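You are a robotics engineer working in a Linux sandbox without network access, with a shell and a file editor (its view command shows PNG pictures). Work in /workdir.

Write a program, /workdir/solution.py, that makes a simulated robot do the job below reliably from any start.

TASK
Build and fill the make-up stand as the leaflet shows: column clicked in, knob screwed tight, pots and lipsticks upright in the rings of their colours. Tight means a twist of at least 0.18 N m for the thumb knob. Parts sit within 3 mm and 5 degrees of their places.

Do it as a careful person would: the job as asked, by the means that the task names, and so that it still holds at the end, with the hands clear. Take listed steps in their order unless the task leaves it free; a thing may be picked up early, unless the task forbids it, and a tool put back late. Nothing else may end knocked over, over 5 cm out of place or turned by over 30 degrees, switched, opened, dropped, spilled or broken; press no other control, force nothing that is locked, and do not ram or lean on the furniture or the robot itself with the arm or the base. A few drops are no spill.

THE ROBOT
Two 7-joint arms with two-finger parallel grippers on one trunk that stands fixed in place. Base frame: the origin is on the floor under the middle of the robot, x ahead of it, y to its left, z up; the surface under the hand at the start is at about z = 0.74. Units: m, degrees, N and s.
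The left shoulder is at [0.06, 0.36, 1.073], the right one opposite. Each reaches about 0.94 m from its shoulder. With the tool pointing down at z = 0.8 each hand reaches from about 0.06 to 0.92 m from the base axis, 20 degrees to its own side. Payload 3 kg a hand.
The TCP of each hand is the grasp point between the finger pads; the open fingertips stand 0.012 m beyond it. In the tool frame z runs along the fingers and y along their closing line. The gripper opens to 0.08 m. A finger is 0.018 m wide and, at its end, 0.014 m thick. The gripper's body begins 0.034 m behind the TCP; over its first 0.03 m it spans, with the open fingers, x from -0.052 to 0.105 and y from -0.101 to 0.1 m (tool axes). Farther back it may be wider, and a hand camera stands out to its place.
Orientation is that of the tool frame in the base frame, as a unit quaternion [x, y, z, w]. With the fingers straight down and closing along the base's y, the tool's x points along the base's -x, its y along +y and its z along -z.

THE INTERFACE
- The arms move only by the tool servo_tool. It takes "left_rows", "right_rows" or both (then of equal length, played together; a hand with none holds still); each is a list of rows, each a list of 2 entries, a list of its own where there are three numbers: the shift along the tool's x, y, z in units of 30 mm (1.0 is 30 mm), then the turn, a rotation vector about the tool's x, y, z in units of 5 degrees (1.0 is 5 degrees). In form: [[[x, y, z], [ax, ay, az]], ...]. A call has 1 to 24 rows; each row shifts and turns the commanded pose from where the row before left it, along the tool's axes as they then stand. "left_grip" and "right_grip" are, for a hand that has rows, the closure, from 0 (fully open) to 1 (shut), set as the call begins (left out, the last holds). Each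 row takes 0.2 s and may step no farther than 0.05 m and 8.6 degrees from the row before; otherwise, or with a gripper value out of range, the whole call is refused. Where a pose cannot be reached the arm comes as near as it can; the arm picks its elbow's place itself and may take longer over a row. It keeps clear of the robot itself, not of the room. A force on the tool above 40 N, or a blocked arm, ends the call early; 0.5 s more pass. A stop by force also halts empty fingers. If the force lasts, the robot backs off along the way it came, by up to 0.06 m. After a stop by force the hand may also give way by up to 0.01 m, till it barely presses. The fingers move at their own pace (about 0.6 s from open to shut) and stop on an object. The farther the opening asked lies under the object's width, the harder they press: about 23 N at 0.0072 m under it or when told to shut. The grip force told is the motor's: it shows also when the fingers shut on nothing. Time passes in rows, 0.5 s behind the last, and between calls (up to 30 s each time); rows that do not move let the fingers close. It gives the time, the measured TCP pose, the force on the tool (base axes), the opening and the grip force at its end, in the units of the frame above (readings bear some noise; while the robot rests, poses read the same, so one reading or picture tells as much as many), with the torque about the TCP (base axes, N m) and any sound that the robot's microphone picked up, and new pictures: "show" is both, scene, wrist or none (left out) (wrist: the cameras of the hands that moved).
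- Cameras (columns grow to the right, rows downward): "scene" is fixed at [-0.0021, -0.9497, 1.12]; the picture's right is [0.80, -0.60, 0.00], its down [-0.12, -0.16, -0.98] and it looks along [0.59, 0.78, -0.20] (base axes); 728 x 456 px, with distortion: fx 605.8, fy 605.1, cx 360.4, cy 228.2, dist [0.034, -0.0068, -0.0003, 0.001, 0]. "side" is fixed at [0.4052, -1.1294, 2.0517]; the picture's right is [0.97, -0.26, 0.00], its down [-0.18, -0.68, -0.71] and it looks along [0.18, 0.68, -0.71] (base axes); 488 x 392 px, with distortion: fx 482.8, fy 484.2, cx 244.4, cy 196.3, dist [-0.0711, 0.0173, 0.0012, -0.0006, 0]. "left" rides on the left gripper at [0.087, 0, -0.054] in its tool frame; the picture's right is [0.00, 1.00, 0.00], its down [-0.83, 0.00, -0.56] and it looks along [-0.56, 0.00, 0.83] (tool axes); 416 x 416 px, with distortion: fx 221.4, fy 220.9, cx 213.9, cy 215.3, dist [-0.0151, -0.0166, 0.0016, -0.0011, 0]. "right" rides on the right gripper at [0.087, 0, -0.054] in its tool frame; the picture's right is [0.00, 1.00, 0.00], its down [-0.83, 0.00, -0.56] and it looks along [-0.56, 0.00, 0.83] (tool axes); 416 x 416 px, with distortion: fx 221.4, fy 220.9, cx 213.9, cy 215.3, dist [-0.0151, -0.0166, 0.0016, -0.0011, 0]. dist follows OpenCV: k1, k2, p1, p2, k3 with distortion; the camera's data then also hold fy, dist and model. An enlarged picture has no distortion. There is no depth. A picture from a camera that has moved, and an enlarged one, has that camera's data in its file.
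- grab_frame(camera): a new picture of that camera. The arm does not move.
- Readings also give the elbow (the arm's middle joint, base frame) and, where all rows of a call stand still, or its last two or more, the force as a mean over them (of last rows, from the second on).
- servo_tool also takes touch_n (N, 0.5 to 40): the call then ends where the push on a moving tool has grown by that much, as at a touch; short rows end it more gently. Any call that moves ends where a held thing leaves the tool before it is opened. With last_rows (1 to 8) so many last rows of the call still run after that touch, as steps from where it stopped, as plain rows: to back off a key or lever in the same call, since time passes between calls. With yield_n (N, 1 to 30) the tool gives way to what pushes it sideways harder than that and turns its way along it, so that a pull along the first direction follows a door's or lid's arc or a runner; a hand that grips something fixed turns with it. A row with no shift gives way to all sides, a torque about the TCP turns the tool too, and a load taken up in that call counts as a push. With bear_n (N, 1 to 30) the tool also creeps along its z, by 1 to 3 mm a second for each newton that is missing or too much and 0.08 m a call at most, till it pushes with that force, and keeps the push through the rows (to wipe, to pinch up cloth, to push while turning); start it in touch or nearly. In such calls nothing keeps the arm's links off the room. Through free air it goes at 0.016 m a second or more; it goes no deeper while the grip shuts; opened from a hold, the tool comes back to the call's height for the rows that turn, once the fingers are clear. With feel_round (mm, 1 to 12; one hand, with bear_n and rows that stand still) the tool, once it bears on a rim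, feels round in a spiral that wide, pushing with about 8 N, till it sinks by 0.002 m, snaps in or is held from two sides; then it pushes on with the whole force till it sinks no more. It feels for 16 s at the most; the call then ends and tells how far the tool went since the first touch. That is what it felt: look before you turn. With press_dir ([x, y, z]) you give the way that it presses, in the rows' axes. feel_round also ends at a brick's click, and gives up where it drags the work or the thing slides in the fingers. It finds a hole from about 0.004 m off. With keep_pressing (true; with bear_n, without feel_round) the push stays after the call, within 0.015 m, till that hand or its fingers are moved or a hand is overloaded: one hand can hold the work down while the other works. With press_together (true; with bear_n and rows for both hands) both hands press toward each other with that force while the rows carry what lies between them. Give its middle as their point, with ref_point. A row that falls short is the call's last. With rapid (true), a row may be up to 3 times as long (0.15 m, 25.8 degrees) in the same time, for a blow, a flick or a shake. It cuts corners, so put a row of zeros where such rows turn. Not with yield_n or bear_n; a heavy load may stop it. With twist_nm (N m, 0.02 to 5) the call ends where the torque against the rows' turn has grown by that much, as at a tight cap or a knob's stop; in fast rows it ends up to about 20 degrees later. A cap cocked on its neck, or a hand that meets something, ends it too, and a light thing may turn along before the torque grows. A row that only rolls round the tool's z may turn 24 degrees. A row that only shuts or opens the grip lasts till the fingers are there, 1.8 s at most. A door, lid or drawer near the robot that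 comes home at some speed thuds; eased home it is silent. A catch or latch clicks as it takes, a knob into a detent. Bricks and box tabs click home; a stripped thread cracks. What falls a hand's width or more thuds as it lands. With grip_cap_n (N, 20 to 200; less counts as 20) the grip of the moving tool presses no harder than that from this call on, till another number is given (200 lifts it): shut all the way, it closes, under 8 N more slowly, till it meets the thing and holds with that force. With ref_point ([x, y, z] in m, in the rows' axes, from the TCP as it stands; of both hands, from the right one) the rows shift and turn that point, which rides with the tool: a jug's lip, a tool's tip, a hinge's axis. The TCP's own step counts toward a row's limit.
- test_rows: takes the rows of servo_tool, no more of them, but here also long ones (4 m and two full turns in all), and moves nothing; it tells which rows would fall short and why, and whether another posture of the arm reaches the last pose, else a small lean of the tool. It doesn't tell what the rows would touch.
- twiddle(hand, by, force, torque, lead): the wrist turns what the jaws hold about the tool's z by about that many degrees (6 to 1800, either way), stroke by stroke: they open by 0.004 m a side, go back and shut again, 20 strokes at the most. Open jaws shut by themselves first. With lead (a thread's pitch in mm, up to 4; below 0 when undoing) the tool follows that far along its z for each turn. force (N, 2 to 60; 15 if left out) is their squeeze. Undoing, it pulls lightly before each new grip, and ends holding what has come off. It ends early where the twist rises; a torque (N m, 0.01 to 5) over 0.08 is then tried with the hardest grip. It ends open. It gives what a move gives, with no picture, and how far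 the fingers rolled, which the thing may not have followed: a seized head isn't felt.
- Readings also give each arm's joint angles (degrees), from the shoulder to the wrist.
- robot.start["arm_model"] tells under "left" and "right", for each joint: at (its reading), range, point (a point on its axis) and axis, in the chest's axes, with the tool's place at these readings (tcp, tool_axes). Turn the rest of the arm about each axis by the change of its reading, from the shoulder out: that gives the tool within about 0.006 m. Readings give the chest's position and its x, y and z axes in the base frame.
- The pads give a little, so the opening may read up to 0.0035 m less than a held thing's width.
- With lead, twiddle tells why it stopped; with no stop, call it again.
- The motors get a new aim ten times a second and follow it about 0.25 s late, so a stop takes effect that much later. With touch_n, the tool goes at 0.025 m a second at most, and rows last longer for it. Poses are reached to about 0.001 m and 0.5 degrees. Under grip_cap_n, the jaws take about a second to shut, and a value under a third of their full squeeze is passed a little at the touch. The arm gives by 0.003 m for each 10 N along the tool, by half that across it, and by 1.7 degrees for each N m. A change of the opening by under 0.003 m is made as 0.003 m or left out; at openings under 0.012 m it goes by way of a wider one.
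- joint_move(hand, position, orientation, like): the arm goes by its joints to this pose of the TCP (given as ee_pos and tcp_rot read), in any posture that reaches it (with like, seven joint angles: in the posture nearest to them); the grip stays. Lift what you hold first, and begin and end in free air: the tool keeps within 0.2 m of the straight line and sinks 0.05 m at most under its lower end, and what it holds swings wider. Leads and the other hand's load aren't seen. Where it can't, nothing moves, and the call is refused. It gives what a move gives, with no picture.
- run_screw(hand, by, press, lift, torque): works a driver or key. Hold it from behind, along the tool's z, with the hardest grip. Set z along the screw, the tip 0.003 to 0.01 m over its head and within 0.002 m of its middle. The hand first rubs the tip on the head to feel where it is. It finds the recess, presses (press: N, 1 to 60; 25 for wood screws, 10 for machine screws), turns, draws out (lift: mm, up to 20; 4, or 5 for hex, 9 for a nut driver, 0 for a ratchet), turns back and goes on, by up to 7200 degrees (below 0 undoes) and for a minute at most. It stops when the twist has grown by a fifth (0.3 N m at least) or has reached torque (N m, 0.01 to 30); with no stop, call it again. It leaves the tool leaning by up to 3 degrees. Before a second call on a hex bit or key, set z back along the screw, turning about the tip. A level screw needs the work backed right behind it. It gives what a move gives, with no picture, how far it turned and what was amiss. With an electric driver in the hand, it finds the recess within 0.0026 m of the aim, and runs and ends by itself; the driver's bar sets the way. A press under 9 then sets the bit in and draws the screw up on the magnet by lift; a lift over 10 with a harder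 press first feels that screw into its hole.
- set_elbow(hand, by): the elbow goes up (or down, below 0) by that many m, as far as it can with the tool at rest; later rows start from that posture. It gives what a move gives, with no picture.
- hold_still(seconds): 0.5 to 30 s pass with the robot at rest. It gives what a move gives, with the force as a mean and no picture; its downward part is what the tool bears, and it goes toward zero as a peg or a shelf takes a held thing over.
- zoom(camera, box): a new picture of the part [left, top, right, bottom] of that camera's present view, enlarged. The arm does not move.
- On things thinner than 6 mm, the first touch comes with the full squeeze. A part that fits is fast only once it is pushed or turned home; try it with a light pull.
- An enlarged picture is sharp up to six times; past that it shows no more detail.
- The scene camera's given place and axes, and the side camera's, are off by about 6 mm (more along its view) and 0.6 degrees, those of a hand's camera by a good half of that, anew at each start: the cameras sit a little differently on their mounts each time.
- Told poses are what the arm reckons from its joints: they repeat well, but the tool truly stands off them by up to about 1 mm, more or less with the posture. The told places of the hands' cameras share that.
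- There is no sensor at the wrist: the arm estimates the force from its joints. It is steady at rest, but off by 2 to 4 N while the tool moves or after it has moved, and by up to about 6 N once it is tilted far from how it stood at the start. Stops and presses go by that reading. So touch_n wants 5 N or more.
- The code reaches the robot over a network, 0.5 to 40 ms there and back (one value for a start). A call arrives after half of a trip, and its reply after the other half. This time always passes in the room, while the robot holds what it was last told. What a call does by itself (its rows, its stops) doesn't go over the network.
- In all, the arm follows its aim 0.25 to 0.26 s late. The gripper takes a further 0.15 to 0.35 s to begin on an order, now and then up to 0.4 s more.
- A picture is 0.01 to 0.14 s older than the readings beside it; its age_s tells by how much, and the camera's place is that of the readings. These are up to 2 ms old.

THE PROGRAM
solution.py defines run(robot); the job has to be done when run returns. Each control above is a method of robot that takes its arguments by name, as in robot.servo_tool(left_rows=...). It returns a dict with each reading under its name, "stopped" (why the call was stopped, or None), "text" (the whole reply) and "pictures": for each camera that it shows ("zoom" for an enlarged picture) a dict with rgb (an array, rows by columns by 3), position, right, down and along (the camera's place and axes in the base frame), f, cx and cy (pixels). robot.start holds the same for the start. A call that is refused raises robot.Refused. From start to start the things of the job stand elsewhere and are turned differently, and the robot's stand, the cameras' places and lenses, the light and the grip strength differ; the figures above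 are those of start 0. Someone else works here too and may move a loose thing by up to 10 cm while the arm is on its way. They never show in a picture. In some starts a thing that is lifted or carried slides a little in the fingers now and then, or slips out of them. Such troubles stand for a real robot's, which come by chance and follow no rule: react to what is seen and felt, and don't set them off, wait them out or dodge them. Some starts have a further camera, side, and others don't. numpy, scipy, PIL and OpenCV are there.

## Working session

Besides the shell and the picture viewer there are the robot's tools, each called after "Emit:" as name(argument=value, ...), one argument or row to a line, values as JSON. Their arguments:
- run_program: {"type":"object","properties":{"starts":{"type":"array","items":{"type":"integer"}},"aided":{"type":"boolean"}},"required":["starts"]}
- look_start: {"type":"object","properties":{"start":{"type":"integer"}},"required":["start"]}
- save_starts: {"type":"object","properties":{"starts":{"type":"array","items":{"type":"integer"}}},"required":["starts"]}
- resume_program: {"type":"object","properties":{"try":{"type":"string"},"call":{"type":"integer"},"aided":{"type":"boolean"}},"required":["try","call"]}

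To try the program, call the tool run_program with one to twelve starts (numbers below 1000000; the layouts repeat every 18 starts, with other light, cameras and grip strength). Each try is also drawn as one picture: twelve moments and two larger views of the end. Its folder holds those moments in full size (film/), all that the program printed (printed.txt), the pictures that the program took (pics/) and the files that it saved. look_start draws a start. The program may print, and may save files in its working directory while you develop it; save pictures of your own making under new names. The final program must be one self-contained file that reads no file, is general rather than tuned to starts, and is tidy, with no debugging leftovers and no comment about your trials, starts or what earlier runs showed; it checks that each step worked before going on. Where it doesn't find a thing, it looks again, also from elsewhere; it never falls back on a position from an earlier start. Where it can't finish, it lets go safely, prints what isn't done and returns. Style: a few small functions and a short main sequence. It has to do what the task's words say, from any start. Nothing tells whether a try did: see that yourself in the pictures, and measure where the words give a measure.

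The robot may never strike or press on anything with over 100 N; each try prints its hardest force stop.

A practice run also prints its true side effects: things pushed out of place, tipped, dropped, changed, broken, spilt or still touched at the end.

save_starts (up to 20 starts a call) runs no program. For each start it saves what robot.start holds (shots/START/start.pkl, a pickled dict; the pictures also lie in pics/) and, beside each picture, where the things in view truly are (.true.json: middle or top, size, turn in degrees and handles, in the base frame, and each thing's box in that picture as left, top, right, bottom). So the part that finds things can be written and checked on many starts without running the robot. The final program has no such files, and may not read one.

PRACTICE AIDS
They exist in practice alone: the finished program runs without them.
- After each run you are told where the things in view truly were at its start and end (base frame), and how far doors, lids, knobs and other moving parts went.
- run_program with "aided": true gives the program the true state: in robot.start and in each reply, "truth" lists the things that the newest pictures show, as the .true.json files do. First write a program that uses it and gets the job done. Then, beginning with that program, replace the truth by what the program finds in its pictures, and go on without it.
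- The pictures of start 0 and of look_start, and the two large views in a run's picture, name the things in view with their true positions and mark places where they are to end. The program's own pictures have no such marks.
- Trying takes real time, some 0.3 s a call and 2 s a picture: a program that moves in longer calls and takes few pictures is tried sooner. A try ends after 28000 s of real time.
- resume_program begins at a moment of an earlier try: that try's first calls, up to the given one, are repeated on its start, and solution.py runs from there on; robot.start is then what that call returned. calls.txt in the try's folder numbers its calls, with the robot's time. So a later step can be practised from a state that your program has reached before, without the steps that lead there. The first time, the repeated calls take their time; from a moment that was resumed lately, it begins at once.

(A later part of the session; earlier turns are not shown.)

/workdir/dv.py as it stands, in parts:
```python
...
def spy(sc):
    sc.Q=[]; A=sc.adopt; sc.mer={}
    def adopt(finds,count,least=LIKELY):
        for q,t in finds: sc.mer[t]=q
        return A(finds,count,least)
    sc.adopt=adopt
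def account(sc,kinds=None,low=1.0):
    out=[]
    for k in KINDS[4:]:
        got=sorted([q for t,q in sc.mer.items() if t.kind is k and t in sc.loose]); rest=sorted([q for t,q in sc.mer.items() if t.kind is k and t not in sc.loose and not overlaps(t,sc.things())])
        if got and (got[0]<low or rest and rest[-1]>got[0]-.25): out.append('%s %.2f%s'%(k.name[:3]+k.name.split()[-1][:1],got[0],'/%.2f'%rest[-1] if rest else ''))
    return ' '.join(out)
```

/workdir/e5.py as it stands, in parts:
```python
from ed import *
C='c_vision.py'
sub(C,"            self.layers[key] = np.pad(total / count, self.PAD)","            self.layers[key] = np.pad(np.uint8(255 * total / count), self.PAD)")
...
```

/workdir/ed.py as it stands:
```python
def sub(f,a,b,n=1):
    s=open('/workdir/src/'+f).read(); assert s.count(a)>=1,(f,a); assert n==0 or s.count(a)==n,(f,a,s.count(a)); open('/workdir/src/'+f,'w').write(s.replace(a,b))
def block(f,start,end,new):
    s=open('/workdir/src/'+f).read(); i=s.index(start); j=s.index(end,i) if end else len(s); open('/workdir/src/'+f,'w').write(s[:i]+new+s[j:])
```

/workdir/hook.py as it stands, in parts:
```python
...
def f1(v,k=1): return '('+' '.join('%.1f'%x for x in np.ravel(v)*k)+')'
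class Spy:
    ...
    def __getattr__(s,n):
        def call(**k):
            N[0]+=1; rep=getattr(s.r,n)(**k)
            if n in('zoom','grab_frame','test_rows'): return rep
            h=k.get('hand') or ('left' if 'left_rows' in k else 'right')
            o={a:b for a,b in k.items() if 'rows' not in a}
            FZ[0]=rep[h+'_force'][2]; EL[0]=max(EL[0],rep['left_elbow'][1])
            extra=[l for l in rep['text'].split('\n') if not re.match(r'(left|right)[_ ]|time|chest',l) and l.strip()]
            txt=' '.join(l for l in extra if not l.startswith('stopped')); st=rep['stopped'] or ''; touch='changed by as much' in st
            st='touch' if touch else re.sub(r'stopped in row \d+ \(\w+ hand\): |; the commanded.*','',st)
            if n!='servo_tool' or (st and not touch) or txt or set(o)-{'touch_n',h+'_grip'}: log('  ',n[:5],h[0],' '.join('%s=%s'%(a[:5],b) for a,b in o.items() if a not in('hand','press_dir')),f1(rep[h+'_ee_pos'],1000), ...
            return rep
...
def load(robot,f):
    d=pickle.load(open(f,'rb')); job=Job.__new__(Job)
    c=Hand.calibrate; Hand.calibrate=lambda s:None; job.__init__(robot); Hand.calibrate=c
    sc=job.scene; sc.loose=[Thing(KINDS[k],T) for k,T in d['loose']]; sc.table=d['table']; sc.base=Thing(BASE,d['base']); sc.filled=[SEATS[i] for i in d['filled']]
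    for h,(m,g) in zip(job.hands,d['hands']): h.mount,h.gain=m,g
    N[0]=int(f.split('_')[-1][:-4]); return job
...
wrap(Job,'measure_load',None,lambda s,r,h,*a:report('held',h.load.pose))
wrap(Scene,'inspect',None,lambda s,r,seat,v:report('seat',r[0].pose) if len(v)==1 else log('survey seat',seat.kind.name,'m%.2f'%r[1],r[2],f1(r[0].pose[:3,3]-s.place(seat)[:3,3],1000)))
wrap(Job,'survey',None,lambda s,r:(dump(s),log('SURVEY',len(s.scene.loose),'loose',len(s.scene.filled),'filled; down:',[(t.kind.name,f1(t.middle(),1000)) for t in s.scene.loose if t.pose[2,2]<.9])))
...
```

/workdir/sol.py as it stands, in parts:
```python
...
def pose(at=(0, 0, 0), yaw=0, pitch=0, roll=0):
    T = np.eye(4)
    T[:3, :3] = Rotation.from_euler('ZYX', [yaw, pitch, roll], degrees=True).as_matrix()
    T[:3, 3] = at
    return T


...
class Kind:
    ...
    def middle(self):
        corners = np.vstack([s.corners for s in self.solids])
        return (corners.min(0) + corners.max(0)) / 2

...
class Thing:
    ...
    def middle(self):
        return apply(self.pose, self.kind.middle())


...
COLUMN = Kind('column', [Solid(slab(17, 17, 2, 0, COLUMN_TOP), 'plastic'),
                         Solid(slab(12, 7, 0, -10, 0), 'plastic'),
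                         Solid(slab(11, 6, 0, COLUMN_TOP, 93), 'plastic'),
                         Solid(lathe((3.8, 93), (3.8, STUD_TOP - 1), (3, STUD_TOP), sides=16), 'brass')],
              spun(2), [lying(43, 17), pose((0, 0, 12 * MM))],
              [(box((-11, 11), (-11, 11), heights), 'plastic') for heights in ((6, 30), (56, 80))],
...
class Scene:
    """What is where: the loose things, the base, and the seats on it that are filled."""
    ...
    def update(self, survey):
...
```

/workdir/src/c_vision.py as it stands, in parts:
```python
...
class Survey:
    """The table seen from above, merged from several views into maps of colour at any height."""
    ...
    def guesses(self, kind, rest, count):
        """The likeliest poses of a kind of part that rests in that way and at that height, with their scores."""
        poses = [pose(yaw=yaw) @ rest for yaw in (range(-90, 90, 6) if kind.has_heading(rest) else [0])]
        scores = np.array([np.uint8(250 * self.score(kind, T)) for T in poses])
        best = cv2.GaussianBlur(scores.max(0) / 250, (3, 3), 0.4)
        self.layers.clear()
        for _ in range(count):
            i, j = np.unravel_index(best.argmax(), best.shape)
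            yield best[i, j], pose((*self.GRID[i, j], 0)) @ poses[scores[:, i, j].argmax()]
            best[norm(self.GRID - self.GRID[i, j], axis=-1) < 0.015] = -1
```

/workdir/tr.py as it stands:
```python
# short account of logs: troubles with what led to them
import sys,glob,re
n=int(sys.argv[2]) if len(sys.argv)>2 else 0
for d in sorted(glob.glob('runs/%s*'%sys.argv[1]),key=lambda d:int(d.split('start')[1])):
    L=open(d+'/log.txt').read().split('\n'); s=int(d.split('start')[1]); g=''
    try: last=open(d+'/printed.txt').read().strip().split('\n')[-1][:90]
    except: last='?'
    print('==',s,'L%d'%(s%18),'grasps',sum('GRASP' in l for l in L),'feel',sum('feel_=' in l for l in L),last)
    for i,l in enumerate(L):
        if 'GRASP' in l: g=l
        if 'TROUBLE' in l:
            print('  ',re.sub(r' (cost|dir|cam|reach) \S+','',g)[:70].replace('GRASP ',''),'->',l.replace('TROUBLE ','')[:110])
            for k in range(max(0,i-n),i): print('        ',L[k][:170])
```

```bash
cd /workdir && python3 - <<'EOF'
from ed import *
sub('c_vision.py',"best = cv2.GaussianBlur(scores.max(0) / 250, (3, 3), 0.4)","best = scores.max(0) / 250")
EOF
./build.sh; sed -i "s/log('survey seat',seat.kind.name,'m%.2f'%r\[1\]/log('survey seat',seat.kind.name,'m%.2f'%r[1]/" hook.py
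sed -i "s/if a not in('hand','press_dir')/if a not in('hand','press_dir','position','orientation','like')/" hook.py
cat > t35.py <<'EOF'
from dv import *
import glob,sys
for d in sys.argv[1:]:
    V=pickle.load(open(sorted(glob.glob(f'runs/026_start{d}/views_*'))[-1 if d=='170' else 0],'rb')); sc=Scene(); spy(sc); t0=time.time(); sc.update(Survey(V))
    print(d,len(V),'%.0fs'%(time.time()-t0),len(sc.loose),[(t.kind.name,f1(t.middle(),1000),'%.2f'%t.pose[2,2]) for t in sc.loose if t.pose[2,2]<.9 or t.kind is COLUMN],account(sc))
EOF
export OMP_NUM_THREADS=1; python3 t35.py 162 163 166 169 177 > v/o1.txt & python3 t35.py 170 171 175 165 168 > v/o2.txt; wait; cat v/o1.txt v/o2.txt; rm -rf runs/00[1-9]*/pics runs/01[0-7]*/pics 2>/dev/null; du -sh runs
```

```text
162 6 27s 20 [('column', '(863.7 345.8 817.0)', '1.00')] redl 0.97 purl 0.66
163 6 25s 20 [('column', '(928.7 352.7 757.0)', '-0.00')] 
166 6 26s 20 [('column', '(908.1 392.1 757.0)', '-0.00')] knok 0.96 purl 0.71/0.47
169 6 26s 20 [('column', '(897.3 159.4 757.0)', '-0.00')] decd 0.98 colc 0.96 knok 0.77 redl 0.93 purl 0.75 oral 0.83/0.38
177 6 27s 20 [('column', '(910.2 254.9 757.0)', '-0.00')] colc 0.98/0.65 purl 0.71
170 14 53s 20 [('column', '(894.2 173.8 757.2)', '-0.00')] colc 0.90 redl 0.86
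171 6 25s 20 [('column', '(939.9 404.5 757.0)', '-0.00')] knok 0.81 purl 0.99
175 6 27s 20 [('column', '(921.7 325.4 757.1)', '-0.00')] purl 0.84 oral 0.96
165 6 27s 20 [('column', '(935.0 305.7 757.0)', '-0.00')] decd 0.87 knok 0.81 purl 0.78
168 6 25s 20 [('column', '(928.8 233.0 757.0)', '-0.00')] knok 0.99 divd 0.99/0.47
13G	runs
```

Emit:
run_program(
  starts=[180,181,183,184,186,187,188,189,193,195],
)

```text
start 180: the program ran to its end; ended at 1043 s after 514 calls; force stops 0; side effects: none; picture: runs/027_start180/film.png
truly, at the start (base frame, m): stand base middle [0.762, 0.107, 0.759], turned -173.0 degrees; pink balm pot middle [0.772, -0.184, 0.765], turned -20.0 degrees; green balm pot middle [0.861, -0.066, 0.758], turned 52.0 degrees; pink balm pot middle [0.928, -0.285, 0.758], turned -140.0 degrees; green balm pot middle [0.759, -0.305, 0.765], turned 122.0 degrees; bamboo divider middle [0.681, 0.499, 0.782], turned 5.0 degrees; bamboo divider middle [0.687, 0.442, 0.782], turned 5.0 degrees; bamboo divider middle [0.692, 0.384, 0.782], turned 5.0 degrees; bamboo divider middle [0.698, 0.326, 0.782], turned 5.0 degrees; upper deck middle [0.82, 0.473, 0.762], turned -85.0 degrees; red-cased lipstick middle [0.713, -0.176, 0.783], turned -159.0 degrees; purple-cased lipstick middle [0.582, -0.174, 0.776], turned -23.0 degrees; orange-cased lipstick middle [0.772, -0.122, 0.783], turned 71.0 degrees; red-cased lipstick middle [0.585, -0.225, 0.776], turned -112.0 degrees; purple-cased lipstick middle [0.574, -0.135, 0.776], turned -162.0 degrees; orange-cased lipstick middle [0.824, -0.237, 0.783], turned -19.0 degrees
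truly, at the end (base frame, m): stand base middle [0.649, 0.013, 0.759], turned 146.0 degrees; pink balm pot middle [0.705, 0.024, 0.776], turned 7.0 degrees; green balm pot middle [0.66, -0.043, 0.776], turned 138.0 degrees; pink balm pot middle [0.594, 0.003, 0.776], turned -114.0 degrees; green balm pot middle [0.639, 0.07, 0.776], turned -168.0 degrees; bamboo divider middle [0.621, -0.029, 0.793], turned 56.0 degrees; bamboo divider middle [0.692, -0.015, 0.793], turned -34.0 degrees; bamboo divider middle [0.678, 0.055, 0.793], turned -124.0 degrees; bamboo divider middle [0.607, 0.041, 0.793], turned -33.0 degrees; upper deck middle [0.649, 0.013, 0.858], turned -34.0 degrees; red-cased lipstick middle [0.609, 0.041, 0.886], turned -12.0 degrees; purple-cased lipstick middle [0.606, -0.008, 0.886], turned -102.0 degrees; orange-cased lipstick middle [0.646, -0.036, 0.886], turned 157.0 degrees; red-cased lipstick middle [0.69, -0.014, 0.886], turned -12.0 degrees; purple-cased lipstick middle [0.693, 0.036, 0.886], turned 45.0 degrees; orange-cased lipstick middle [0.652, 0.062, 0.886], turned -38.0 degrees
Looking again: the fingers missed the base.
The stand is built and filled.

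start 181: the program ran to its end; ended at 1545 s after 697 calls; force stops 0; side effects: stand divider1 on the floor; picture: runs/027_start181/film.png
truly, at the start (base frame, m): stand base middle [0.783, 0.086, 0.759], turned 155.0 degrees; pink balm pot middle [0.753, -0.145, 0.765], turned 117.0 degrees; green balm pot middle [0.917, -0.125, 0.758], turned 18.0 degrees; pink balm pot middle [0.828, -0.284, 0.765], turned -75.0 degrees; green balm pot middle [0.763, -0.272, 0.765], turned 11.0 degrees; bamboo divider middle [0.63, 0.496, 0.782], turned 7.0 degrees; bamboo divider middle [0.637, 0.439, 0.782], turned 7.0 degrees; bamboo divider middle [0.644, 0.381, 0.782], turned 7.0 degrees; bamboo divider middle [0.65, 0.323, 0.782], turned 7.0 degrees; upper deck middle [0.769, 0.474, 0.762], turned -83.0 degrees; red-cased lipstick middle [0.637, -0.232, 0.783], turned -166.0 degrees; purple-cased lipstick middle [0.67, -0.118, 0.783], turned -170.0 degrees; orange-cased lipstick middle [0.701, -0.277, 0.783], turned -91.0 degrees; red-cased lipstick middle [0.815, -0.15, 0.783], turned -55.0 degrees; purple-cased lipstick middle [0.684, -0.17, 0.783], turned 91.0 degrees; orange-cased lipstick middle [0.575, -0.233, 0.776], turned 175.0 degrees
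truly, at the end (base frame, m): stand base middle [0.646, 0.02, 0.759], turned 147.0 degrees; pink balm pot middle [0.591, 0.008, 0.776], turned 129.0 degrees; green balm pot middle [0.657, -0.037, 0.776], turned 135.0 degrees; pink balm pot middle [0.702, 0.03, 0.776], turned -78.0 degrees; green balm pot middle [0.634, 0.075, 0.776], turned 173.0 degrees; bamboo divider middle [0.603, 0.047, 0.793], turned -33.0 degrees; bamboo divider middle [0.074, 0.253, 0.04], turned 164.0 degrees; bamboo divider middle [0.674, 0.062, 0.793], turned -124.0 degrees; bamboo divider middle [0.618, -0.023, 0.793], turned 56.0 degrees; upper deck middle [0.76, 0.475, 0.762], turned -86.0 degrees; red-cased lipstick middle [0.637, -0.232, 0.783], turned -166.0 degrees; purple-cased lipstick middle [0.67, -0.118, 0.783], turned -170.0 degrees; orange-cased lipstick middle [0.701, -0.277, 0.783], turned -91.0 degrees; red-cased lipstick middle [0.815, -0.15, 0.783], turned -55.0 degrees; purple-cased lipstick middle [0.684, -0.17, 0.783], turned 91.0 degrees; orange-cased lipstick middle [0.575, -0.233, 0.776], turned 175.0 degrees
Looking again: the divider has slipped out of the fingers.
Looking again: the divider is not to be seen.
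Looking again: the divider is not to be seen.
Looking again: the divider is not to be seen.
Looking again: the divider is not to be seen.
Looking again: the divider is not to be seen.
Looking again: the divider is out of reach.
Looking again: the divider is not to be seen.
Looking again: the divider is out of reach.
Looking again: the divider is not to be seen.
Not done: divider, deck, knob, red lipstick, purple lipstick, orange lipstick, red lipstick, purple lipstick, orange lipstick.

start 183: the program ran to its end; ended at 1334 s after 642 calls; force stops 0; side effects: none; picture: runs/027_start183/film.png
truly, at the start (base frame, m): stand base middle [0.712, 0.107, 0.759], turned 54.0 degrees; pink balm pot middle [0.748, -0.116, 0.765], turned -146.0 degrees; green balm pot middle [0.922, -0.143, 0.758], turned 77.0 degrees; pink balm pot middle [0.832, -0.285, 0.765], turned -74.0 degrees; green balm pot middle [0.811, -0.21, 0.765], turned -144.0 degrees; bamboo divider middle [0.632, 0.487, 0.782], turned -2.0 degrees; bamboo divider middle [0.63, 0.429, 0.782], turned -2.0 degrees; bamboo divider middle [0.629, 0.371, 0.782], turned -2.0 degrees; bamboo divider middle [0.627, 0.313, 0.782], turned -2.0 degrees; upper deck middle [0.767, 0.443, 0.762], turned -92.0 degrees; red-cased lipstick middle [0.585, -0.192, 0.776], turned 51.0 degrees; purple-cased lipstick middle [0.59, -0.144, 0.776], turned 165.0 degrees; orange-cased lipstick middle [0.705, -0.28, 0.783], turned -90.0 degrees; red-cased lipstick middle [0.58, -0.246, 0.776], turned -159.0 degrees; purple-cased lipstick middle [0.897, -0.289, 0.776], turned 87.0 degrees; orange-cased lipstick middle [0.77, -0.296, 0.783], turned 121.0 degrees
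truly, at the end (base frame, m): stand base middle [0.65, 0.017, 0.759], turned 57.0 degrees; pink balm pot middle [0.638, 0.073, 0.776], turned -74.0 degrees; green balm pot middle [0.595, 0.005, 0.776], turned 79.0 degrees; pink balm pot middle [0.662, -0.038, 0.776], turned -166.0 degrees; green balm pot middle [0.705, 0.03, 0.776], turned 109.0 degrees; bamboo divider middle [0.694, -0.011, 0.793], turned -32.0 degrees; bamboo divider middle [0.622, -0.026, 0.793], turned 58.0 degrees; bamboo divider middle [0.607, 0.044, 0.793], turned -32.0 degrees; bamboo divider middle [0.677, 0.06, 0.793], turned -122.0 degrees; upper deck middle [0.65, 0.017, 0.858], turned -123.0 degrees; red-cased lipstick middle [0.677, 0.059, 0.886], turned 63.0 degrees; purple-cased lipstick middle [0.672, -0.026, 0.886], turned 87.0 degrees; orange-cased lipstick middle [0.699, 0.015, 0.886], turned -93.0 degrees; red-cased lipstick middle [0.623, -0.025, 0.886], turned -132.0 degrees; purple-cased lipstick middle [0.627, 0.061, 0.886], turned 39.0 degrees; orange-cased lipstick middle [0.601, 0.02, 0.886], turned 90.0 degrees
Looking again: the green pot has slipped out of the fingers.
Looking again: the divider is not where it was.
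The stand is built and filled.

start 184: the program ran to its end; ended at 1068 s after 523 calls; force stops 0; side effects: none; picture: runs/027_start184/film.png
truly, at the start (base frame, m): stand base middle [0.756, 0.163, 0.759], turned -1.0 degrees; pink balm pot middle [0.78, -0.085, 0.765], turned -120.0 degrees; green balm pot middle [0.926, -0.22, 0.758], turned 152.0 degrees; pink balm pot middle [0.832, -0.235, 0.765], turned -74.0 degrees; green balm pot middle [0.805, -0.158, 0.765], turned 139.0 degrees; bamboo divider middle [0.652, 0.546, 0.782], turned 0.0 degrees; bamboo divider middle [0.653, 0.488, 0.782], turned 0.0 degrees; bamboo divider middle [0.653, 0.43, 0.782], turned 0.0 degrees; bamboo divider middle [0.653, 0.372, 0.782], turned 0.0 degrees; upper deck middle [0.789, 0.508, 0.762], turned -90.0 degrees; red-cased lipstick middle [0.763, -0.249, 0.783], turned -98.0 degrees; purple-cased lipstick middle [0.671, -0.099, 0.783], turned -145.0 degrees; orange-cased lipstick middle [0.573, -0.232, 0.776], turned 41.0 degrees; red-cased lipstick middle [0.621, -0.22, 0.783], turned -93.0 degrees; purple-cased lipstick middle [0.572, -0.114, 0.776], turned 40.0 degrees; orange-cased lipstick middle [0.716, -0.208, 0.783], turned -149.0 degrees
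truly, at the end (base frame, m): stand base middle [0.655, 0.063, 0.759], turned -36.0 degrees; pink balm pot middle [0.599, 0.055, 0.776], turned -22.0 degrees; green balm pot middle [0.664, 0.006, 0.776], turned -110.0 degrees; pink balm pot middle [0.712, 0.072, 0.776], turned -80.0 degrees; green balm pot middle [0.646, 0.12, 0.776], turned 118.0 degrees; bamboo divider middle [0.614, 0.093, 0.793], turned -36.0 degrees; bamboo divider middle [0.685, 0.105, 0.793], turned -126.0 degrees; bamboo divider middle [0.697, 0.033, 0.793], turned 144.0 degrees; bamboo divider middle [0.625, 0.022, 0.793], turned 54.0 degrees; upper deck middle [0.655, 0.063, 0.858], turned -36.0 degrees; red-cased lipstick middle [0.615, 0.092, 0.886], turned 45.0 degrees; purple-cased lipstick middle [0.61, 0.044, 0.886], turned 118.0 degrees; orange-cased lipstick middle [0.66, 0.113, 0.886], turned -55.0 degrees; red-cased lipstick middle [0.694, 0.034, 0.886], turned 53.0 degrees; purple-cased lipstick middle [0.7, 0.084, 0.886], turned -116.0 degrees; orange-cased lipstick middle [0.65, 0.014, 0.886], turned -64.0 degrees
The stand is built and filled.

start 186: the program ran to its end; ended at 1776 s after 838 calls; force stops 0; side effects: none; picture: runs/027_start186/film.png
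truly, at the start (base frame, m): stand base middle [0.707, 0.004, 0.759], turned 133.0 degrees; pink balm pot middle [0.82, -0.254, 0.765], turned 101.0 degrees; green balm pot middle [0.911, -0.285, 0.758], turned -93.0 degrees; pink balm pot middle [0.832, -0.385, 0.765], turned -74.0 degrees; green balm pot middle [0.741, -0.331, 0.765], turned -124.0 degrees; bamboo divider middle [0.64, 0.41, 0.782], turned -1.0 degrees; bamboo divider middle [0.639, 0.352, 0.782], turned -1.0 degrees; bamboo divider middle [0.638, 0.294, 0.782], turned -1.0 degrees; bamboo divider middle [0.637, 0.236, 0.782], turned -1.0 degrees; upper deck middle [0.775, 0.369, 0.762], turned -91.0 degrees; red-cased lipstick middle [0.589, -0.234, 0.776], turned -171.0 degrees; purple-cased lipstick middle [0.684, -0.281, 0.783], turned -105.0 degrees; orange-cased lipstick middle [0.57, -0.326, 0.776], turned -24.0 degrees; red-cased lipstick middle [0.587, -0.377, 0.776], turned -14.0 degrees; purple-cased lipstick middle [0.705, -0.24, 0.783], turned -90.0 degrees; orange-cased lipstick middle [0.725, -0.392, 0.783], turned 41.0 degrees
truly, at the end (base frame, m): stand base middle [0.646, -0.003, 0.759], turned 146.0 degrees; pink balm pot middle [0.702, 0.008, 0.776], turned 113.0 degrees; green balm pot middle [0.657, -0.06, 0.776], turned 9.0 degrees; pink balm pot middle [0.591, -0.014, 0.776], turned -108.0 degrees; green balm pot middle [0.636, 0.053, 0.776], turned -157.0 degrees; bamboo divider middle [0.604, 0.026, 0.793], turned -34.0 degrees; bamboo divider middle [0.675, 0.039, 0.793], turned -125.0 degrees; bamboo divider middle [0.618, -0.045, 0.793], turned 56.0 degrees; bamboo divider middle [0.689, -0.032, 0.793], turned 146.0 degrees; upper deck middle [0.646, -0.002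, 0.858], turned -34.0 degrees; red-cased lipstick middle [0.589, -0.234, 0.776], turned -171.0 degrees; purple-cased lipstick middle [0.684, -0.281, 0.783], turned -105.0 degrees; orange-cased lipstick middle [0.57, -0.326, 0.776], turned -24.0 degrees; red-cased lipstick middle [0.587, -0.377, 0.776], turned -14.0 degrees; purple-cased lipstick middle [0.705, -0.24, 0.783], turned -90.0 degrees; orange-cased lipstick middle [0.725, -0.392, 0.783], turned 41.0 degrees
Looking again: the fingers missed the pink pot.
Looking again: the knob is not where it was.
Looking again: the knob is not where it was.
Looking again: the left hand did not get there.
Looking again: the knob is not where it was.
Looking again: the knob is not where it was.
Looking again: the knob is not where it was.
Looking again: the knob is not where it was.
Looking again: the knob is not where it was.
Looking again: the knob is not where it was.
Not done: knob, red lipstick, purple lipstick, orange lipstick, red lipstick, purple lipstick, orange lipstick.

start 187: the program ran to its end; ended at 1063 s after 520 calls; force stops 0; side effects: none; picture: runs/027_start187/film.png
truly, at the start (base frame, m): stand base middle [0.77, 0.045, 0.759], turned -90.0 degrees; pink balm pot middle [0.641, -0.297, 0.765], turned 162.0 degrees; green balm pot middle [0.871, -0.095, 0.758], turned -20.0 degrees; pink balm pot middle [0.804, -0.355, 0.765], turned 33.0 degrees; green balm pot middle [0.793, -0.198, 0.765], turned 173.0 degrees; bamboo divider middle [0.689, 0.47, 0.782], turned 9.0 degrees; bamboo divider middle [0.699, 0.413, 0.782], turned 9.0 degrees; bamboo divider middle [0.708, 0.356, 0.782], turned 9.0 degrees; bamboo divider middle [0.718, 0.298, 0.782], turned 9.0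 degrees; upper deck middle [0.83, 0.454, 0.762], turned -81.0 degrees; red-cased lipstick middle [0.747, -0.334, 0.783], turned 57.0 degrees; purple-cased lipstick middle [0.573, -0.223, 0.776], turned 152.0 degrees; orange-cased lipstick middle [0.637, -0.217, 0.783], turned 153.0 degrees; red-cased lipstick middle [0.632, -0.166, 0.783], turned -147.0 degrees; purple-cased lipstick middle [0.571, -0.289, 0.776], turned 126.0 degrees; orange-cased lipstick middle [0.696, -0.301, 0.783], turned 134.0 degrees
truly, at the end (base frame, m): stand base middle [0.65, -0.006, 0.759], turned -128.0 degrees; pink balm pot middle [0.643, 0.05, 0.776], turned 94.0 degrees; green balm pot middle [0.706, 0.001, 0.776], turned 96.0 degrees; pink balm pot middle [0.657, -0.062, 0.776], turned -36.0 degrees; green balm pot middle [0.594, -0.012, 0.776], turned -30.0 degrees; bamboo divider middle [0.69, -0.037, 0.793], turned -38.0 degrees; bamboo divider middle [0.618, -0.045, 0.793], turned 52.0 degrees; bamboo divider middle [0.609, 0.026, 0.793], turned -38.0 degrees; bamboo divider middle [0.681, 0.035, 0.793], turned -128.0 degrees; upper deck middle [0.65, -0.006, 0.858], turned -128.0 degrees; red-cased lipstick middle [0.68, 0.033, 0.886], turned 108.0 degrees; purple-cased lipstick middle [0.668, -0.051, 0.886], turned -128.0 degrees; orange-cased lipstick middle [0.601, 0.001, 0.886], turned 176.0 degrees; red-cased lipstick middle [0.619, -0.044, 0.886], turned -156.0 degrees; purple-cased lipstick middle [0.632, 0.039, 0.886], turned -108.0 degrees; orange-cased lipstick middle [0.698, -0.012, 0.886], turned 125.0 degrees
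The stand is built and filled.

start 188: the program ran to its end; ended at 948 s after 475 calls; force stops 0; side effects: none; picture: runs/027_start188/film.png
truly, at the start (base frame, m): stand base middle [0.715, 0.004, 0.759], turned 174.0 degrees; pink balm pot middle [0.755, -0.203, 0.765], turned -162.0 degrees; green balm pot middle [0.929, -0.207, 0.758], turned -24.0 degrees; pink balm pot middle [0.916, -0.353, 0.758], turned 0.0 degrees; green balm pot middle [0.811, -0.275, 0.765], turned 109.0 degrees; bamboo divider middle [0.637, 0.451, 0.782], turned 7.0 degrees; bamboo divider middle [0.643, 0.393, 0.782], turned 7.0 degrees; bamboo divider middle [0.65, 0.335, 0.782], turned 7.0 degrees; bamboo divider middle [0.657, 0.278, 0.782], turned 7.0 degrees; upper deck middle [0.776, 0.428, 0.762], turned -83.0 degrees; red-cased lipstick middle [0.766, -0.347, 0.783], turned -14.0 degrees; purple-cased lipstick middle [0.681, -0.176, 0.783], turned -118.0 degrees; orange-cased lipstick middle [0.674, -0.26, 0.783], turned 45.0 degrees; red-cased lipstick middle [0.626, -0.308, 0.783], turned -151.0 degrees; purple-cased lipstick middle [0.625, -0.269, 0.783], turned -152.0 degrees; orange-cased lipstick middle [0.58, -0.258, 0.776], turned 27.0 degrees
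truly, at the end (base frame, m): stand base middle [0.646, -0.003, 0.759], turned 144.0 degrees; pink balm pot middle [0.702, 0.006, 0.776], turned 12.0 degrees; green balm pot middle [0.637, 0.053, 0.776], turned -104.0 degrees; pink balm pot middle [0.591, -0.012, 0.776], turned 38.0 degrees; green balm pot middle [0.654, -0.059, 0.776], turned 57.0 degrees; bamboo divider middle [0.677, 0.038, 0.793], turned -126.0 degrees; bamboo divider middle [0.688, -0.033, 0.793], turned -36.0 degrees; bamboo divider middle [0.605, 0.027, 0.793], turned -36.0 degrees; bamboo divider middle [0.616, -0.044, 0.793], turned 54.0 degrees; upper deck middle [0.646, -0.003, 0.858], turned -37.0 degrees; red-cased lipstick middle [0.607, 0.026, 0.886], turned 131.0 degrees; purple-cased lipstick middle [0.601, -0.022, 0.886], turned -110.0 degrees; orange-cased lipstick middle [0.64, -0.052, 0.886], turned 129.0 degrees; red-cased lipstick middle [0.686, -0.032, 0.886], turned -82.0 degrees; purple-cased lipstick middle [0.691, 0.016, 0.886], turned -98.0 degrees; orange-cased lipstick middle [0.652, 0.046, 0.886], turned -9.0 degrees
The stand is built and filled.

start 189: the program ran to its end; ended at 1287 s after 605 calls; force stops 0; side effects: none; picture: runs/027_start189/film.png
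truly, at the start (base frame, m): stand base middle [0.697, 0.163, 0.759], turned -104.0 degrees; pink balm pot middle [0.574, -0.075, 0.758], turned 147.0 degrees; green balm pot middle [0.834, 0.006, 0.758], turned -18.0 degrees; pink balm pot middle [0.832, -0.235, 0.765], turned -74.0 degrees; green balm pot middle [0.744, -0.175, 0.765], turned 104.0 degrees; bamboo divider middle [0.662, 0.537, 0.782], turned 0.0 degrees; bamboo divider middle [0.662, 0.479, 0.782], turned 0.0 degrees; bamboo divider middle [0.662, 0.421, 0.782], turned 0.0 degrees; bamboo divider middle [0.662, 0.363, 0.782], turned 0.0 degrees; upper deck middle [0.798, 0.498, 0.762], turned -90.0 degrees; red-cased lipstick middle [0.583, -0.179, 0.776], turned 154.0 degrees; purple-cased lipstick middle [0.65, -0.09, 0.783], turned -90.0 degrees; orange-cased lipstick middle [0.585, -0.26, 0.776], turned -54.0 degrees; red-cased lipstick middle [0.711, -0.255, 0.783], turned 49.0 degrees; purple-cased lipstick middle [0.705, -0.09, 0.783], turned -90.0 degrees; orange-cased lipstick middle [0.747, -0.121, 0.783], turned -45.0 degrees
truly, at the end (base frame, m): stand base middle [0.643, 0.066, 0.759], turned -125.0 degrees; pink balm pot middle [0.633, 0.122, 0.776], turned 67.0 degrees; green balm pot middle [0.7, 0.076, 0.776], turned -112.0 degrees; pink balm pot middle [0.652, 0.01, 0.776], turned -169.0 degrees; green balm pot middle [0.587, 0.056, 0.776], turned 54.0 degrees; bamboo divider middle [0.601, 0.095, 0.793], turned -35.0 degrees; bamboo divider middle [0.685, 0.037, 0.793], turned 145.0 degrees; bamboo divider middle [0.673, 0.108, 0.793], turned -125.0 degrees; bamboo divider middle [0.614, 0.024, 0.793], turned 55.0 degrees; upper deck middle [0.643, 0.066, 0.858],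 turned -125.0 degrees; red-cased lipstick middle [0.615, 0.026, 0.886], turned 59.0 degrees; purple-cased lipstick middle [0.622, 0.111, 0.886], turned -81.0 degrees; orange-cased lipstick middle [0.691, 0.061, 0.886], turned 150.0 degrees; red-cased lipstick middle [0.671, 0.105, 0.886], turned 104.0 degrees; purple-cased lipstick middle [0.664, 0.021, 0.886], turned -65.0 degrees; orange-cased lipstick middle [0.595, 0.071, 0.886], turned 26.0 degrees
The stand is built and filled.

start 193: the program ran to its end; ended at 1317 s after 628 calls; force stops 0; side effects: none; picture: runs/027_start193/film.png
truly, at the start (base frame, m): stand base middle [0.738, 0.073, 0.759], turned 7.0 degrees; pink balm pot middle [0.798, -0.131, 0.765], turned -121.0 degrees; green balm pot middle [0.921, -0.242, 0.758], turned -67.0 degrees; pink balm pot middle [0.832, -0.285, 0.765], turned -74.0 degrees; green balm pot middle [0.775, -0.238, 0.765], turned -51.0 degrees; bamboo divider middle [0.651, 0.508, 0.782], turned -3.0 degrees; bamboo divider middle [0.648, 0.45, 0.782], turned -3.0 degrees; bamboo divider middle [0.645, 0.392, 0.782], turned -3.0 degrees; bamboo divider middle [0.642, 0.334, 0.782], turned -3.0 degrees; upper deck middle [0.785, 0.463, 0.762], turned -93.0 degrees; red-cased lipstick middle [0.897, -0.305, 0.776], turned -130.0 degrees; purple-cased lipstick middle [0.572, -0.211, 0.776], turned 95.0 degrees; orange-cased lipstick middle [0.685, -0.305, 0.783], turned -136.0 degrees; red-cased lipstick middle [0.65, -0.249, 0.783], turned -126.0 degrees; purple-cased lipstick middle [0.696, -0.249, 0.783], turned -169.0 degrees; orange-cased lipstick middle [0.657, -0.175, 0.783], turned 166.0 degrees
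truly, at the end (base frame, m): stand base middle [0.644, 0.023, 0.759], turned -31.0 degrees; pink balm pot middle [0.589, 0.009, 0.776], turned -16.0 degrees; green balm pot middle [0.658, -0.032, 0.776], turned 98.0 degrees; pink balm pot middle [0.699, 0.037, 0.776], turned 136.0 degrees; green balm pot middle [0.63, 0.078, 0.776], turned -67.0 degrees; bamboo divider middle [0.669, 0.067, 0.793], turned -121.0 degrees; bamboo divider middle [0.618, -0.021, 0.793], turned 59.0 degrees; bamboo divider middle [0.6, 0.049, 0.793], turned -30.0 degrees; bamboo divider middle [0.688, -0.003, 0.793], turned 149.0 degrees; upper deck middle [0.644, 0.023, 0.858], turned -33.0 degrees; red-cased lipstick middle [0.602, 0.05, 0.886], turned -134.0 degrees; purple-cased lipstick middle [0.599, 0.001, 0.886], turned 92.0 degrees; orange-cased lipstick middle [0.646, 0.072, 0.886], turned -34.0 degrees; red-cased lipstick middle [0.684, -0.003, 0.886], turned -157.0 degrees; purple-cased lipstick middle [0.687, 0.045, 0.886], turned -157.0 degrees; orange-cased lipstick middle [0.641, -0.026, 0.886], turned 85.0 degrees
Looking again: the orange lipstick has slipped out of the fingers.
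The stand is built and filled.

start 195: the program ran to its end; ended at 1490 s after 728 calls; force stops 0; side effects: none; picture: runs/027_start195/film.png
truly, at the start (base frame, m): stand base middle [0.785, 0.071, 0.759], turned 45.0 degrees; pink balm pot middle [0.749, -0.116, 0.765], turned 36.0 degrees; green balm pot middle [0.927, -0.151, 0.758], turned 103.0 degrees; pink balm pot middle [0.832, -0.285, 0.765], turned -74.0 degrees; green balm pot middle [0.777, -0.218, 0.765], turned -12.0 degrees; bamboo divider middle [0.698, 0.512, 0.782], turned -18.0 degrees; bamboo divider middle [0.68, 0.457, 0.782], turned -18.0 degrees; bamboo divider middle [0.662, 0.402, 0.782], turned -18.0 degrees; bamboo divider middle [0.644, 0.347, 0.782], turned -18.0 degrees; upper deck middle [0.824, 0.427, 0.762], turned -83.0 degrees; red-cased lipstick middle [0.711, -0.255, 0.783], turned 10.0 degrees; purple-cased lipstick middle [0.582, -0.278, 0.776], turned -65.0 degrees; orange-cased lipstick middle [0.748, -0.314, 0.783], turned -133.0 degrees; red-cased lipstick middle [0.922, -0.305, 0.776], turned 15.0 degrees; purple-cased lipstick middle [0.654, -0.167, 0.783], turned 131.0 degrees; orange-cased lipstick middle [0.581, -0.228, 0.776], turned 157.0 degrees
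truly, at the end (base frame, m): stand base middle [0.65, 0.015, 0.759], turned 56.0 degrees; pink balm pot middle [0.64, 0.072, 0.776], turned 167.0 degrees; green balm pot middle [0.706, 0.026, 0.776], turned -96.0 degrees; pink balm pot middle [0.662, -0.04, 0.776], turned 72.0 degrees; green balm pot middle [0.594, 0.004, 0.776], turned 90.0 degrees; bamboo divider middle [0.693, -0.013, 0.793], turned -34.0 degrees; bamboo divider middle [0.622, -0.027, 0.793], turned 56.0 degrees; bamboo divider middle [0.608, 0.044, 0.793], turned -34.0 degrees; bamboo divider middle [0.679, 0.058, 0.793], turned -124.0 degrees; upper deck middle [0.651, 0.015, 0.858], turned -123.0 degrees; red-cased lipstick middle [0.711, -0.255, 0.783], turned 10.0 degrees; purple-cased lipstick middle [0.582, -0.278, 0.776], turned -65.0 degrees; orange-cased lipstick middle [0.748, -0.314, 0.783], turned -133.0 degrees; red-cased lipstick middle [0.922, -0.305, 0.776], turned 15.0 degrees; purple-cased lipstick middle [0.654, -0.167, 0.783], turned 131.0 degrees; orange-cased lipstick middle [0.581, -0.228, 0.776], turned 157.0 degrees
Looking again: the fingers missed the pink pot.
Looking again: the divider is not in its seat.
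Looking again: the divider has shifted in the fingers.
Looking again: the divider has slipped out of the fingers.
Looking again: the knob has slipped out of the fingers.
Looking again: the knob is out of reach.
Looking again: the knob is out of reach.
Looking again: the knob is out of reach.
Looking again: the knob is out of reach.
Looking again: the knob is out of reach.
Looking again: the knob is out of reach.
Looking again: the knob is out of reach.
Looking again: the knob is out of reach.
Not done: knob, red lipstick, purple lipstick, orange lipstick, red lipstick, purple lipstick, orange lipstick.
```

```bash
cd /workdir; python3 tr.py 027 0 | cut -c1-190 | awk '!/not to be seen|out of reach/ || c[$NF]++<1'; echo; grep -n "SURVEY" runs/027_start186/log.txt | tail -9 | cut -c1-150;  grep -n "SURVEY" runs/027_start195/log.txt | tail -9 | head -3 | cut -c1-150
```

```text
== 180 L0 grasps 19 feel 1 The stand is built and filled.
   [23] base right tilt 0 at (677.1 62.5 780.2) -> [31] the fingers missed the base elbow y 0.386
== 181 L1 grasps 12 feel 0 Not done: divider, deck, knob, red lipstick, purple lipstick, orange lipstick, red lipstic
   [266] divider left tilt 15 at (624.1 448.4 803.0) -> [277] the divider has slipped out of the fingers elbow y 0.408
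   [351] divider left tilt 15 at (631.6 332.5 810.1) -> [378] the divider is not to be seen elbow y 0.408
== 183 L3 grasps 21 feel 0 The stand is built and filled.
   [232] green pot right tilt 40 at (917.8 -143.9 773.9) -> [242] the green pot has slipped out of the fingers elbow y 0.434
   [382] divider left tilt 15 at (625.6 495.4 803.0) -> [387] the divider is not where it was elbow y 0.434
== 184 L4 grasps 19 feel 1 The stand is built and filled.
== 186 L6 grasps 22 feel 0 Not done: knob, red lipstick, purple lipstick, orange lipstick, red lipstick, purple lipst
   [113] pink pot right tilt 0 at (820.3 -254.5 776.1) -> [121] the fingers missed the pink pot elbow y 0.384
   [389] knob left tilt 0 at (731.3 239.5 773.0) -> [392] the knob is not where it was elbow y 0.434
   [472] knob left tilt 11 at (765.3 225.3 766.1) -> [477] the knob is not where it was elbow y 0.434
   [571] knob left tilt 38 at (846.7 115.2 762.9) -> [581] the left hand did not get there elbow y 0.521
   [635] knob left tilt 43 at (855.0 118.4 766.4) -> [639] the knob is not where it was elbow y 0.521
   [665] knob left tilt 30 at (856.9 117.4 766.0) -> [669] the knob is not where it was elbow y 0.521
   [716] knob left tilt 15 at (855.3 119.5 766.0) -> [720] the knob is not where it was elbow y 0.521
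   [745] knob left tilt 36 at (856.5 117.5 766.0) -> [749] the knob is not where it was elbow y 0.521
   [797] knob left tilt 43 at (855.0 118.9 766.3) -> [801] the knob is not where it was elbow y 0.521
   [827] knob left tilt 40 at (856.8 117.4 766.0) -> [831] the knob is not where it was elbow y 0.521
== 187 L7 grasps 20 feel 3 The stand is built and filled.
== 188 L8 grasps 18 feel 1 The stand is built and filled.
== 189 L9 grasps 19 feel 2 The stand is built and filled.
== 193 L13 grasps 23 feel 2 The stand is built and filled.
   [510] orange lipstick left tilt 15 at (655.6 -175.5 797.0) -> [523] the orange lipstick has slipped out of the fingers elbow y 0.487
== 195 L15 grasps 25 feel 0 Not done: knob, red lipstick, purple lipstick, orange lipstick, red lipstick, purple lipst
   [104] pink pot right tilt 0 at (832.6 -285.3 776.0) -> [111] the fingers missed the pink pot elbow y 0.385
   [229] divider left tilt 15 at (643.1 347.0 803.1) -> [258] the divider is not in its seat elbow y 0.385
   [341] divider left tilt 0 at (697.7 512.8 810.0) -> [367] the divider has shifted in the fingers elbow y 0.402
   [397] divider left tilt 15 at (699.4 510.9 810.0) -> [405] the divider has slipped out of the fingers elbow y 0.407
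   [480] knob left tilt 0 at (736.7 322.3 773.0) -> [490] the knob has slipped out of the fingers elbow y 0.407
   [515] knob left tilt 0 at (720.3 380.9 773.0) -> [520] the knob is out of reach elbow y 0.409

440:[472] SURVEY 10 loose 10 filled; down: []
477:[524] SURVEY 10 loose 10 filled; down: [('knob', '(763.3 230.3 762.1)')]
504:[557] SURVEY 10 loose 10 filled; down: [('knob', '(763.7 228.8 762.0)')]
572:[635] SURVEY 10 loose 10 filled; down: [('knob', '(861.1 119.0 759.8)')]
596:[665] SURVEY 10 loose 10 filled; down: []
632:[716] SURVEY 10 loose 10 filled; down: []
655:[745] SURVEY 10 loose 10 filled; down: []
692:[797] SURVEY 10 loose 10 filled; down: [('knob', '(861.1 119.0 759.7)')]
716:[827] SURVEY 10 loose 10 filled; down: []
137:[430] SURVEY 12 loose 8 filled; down: [('divider', '(670.2 516.6 799.7)')]
161:[515] SURVEY 10 loose 10 filled; down: []
169:[547] SURVEY 10 loose 10 filled; down: []
```

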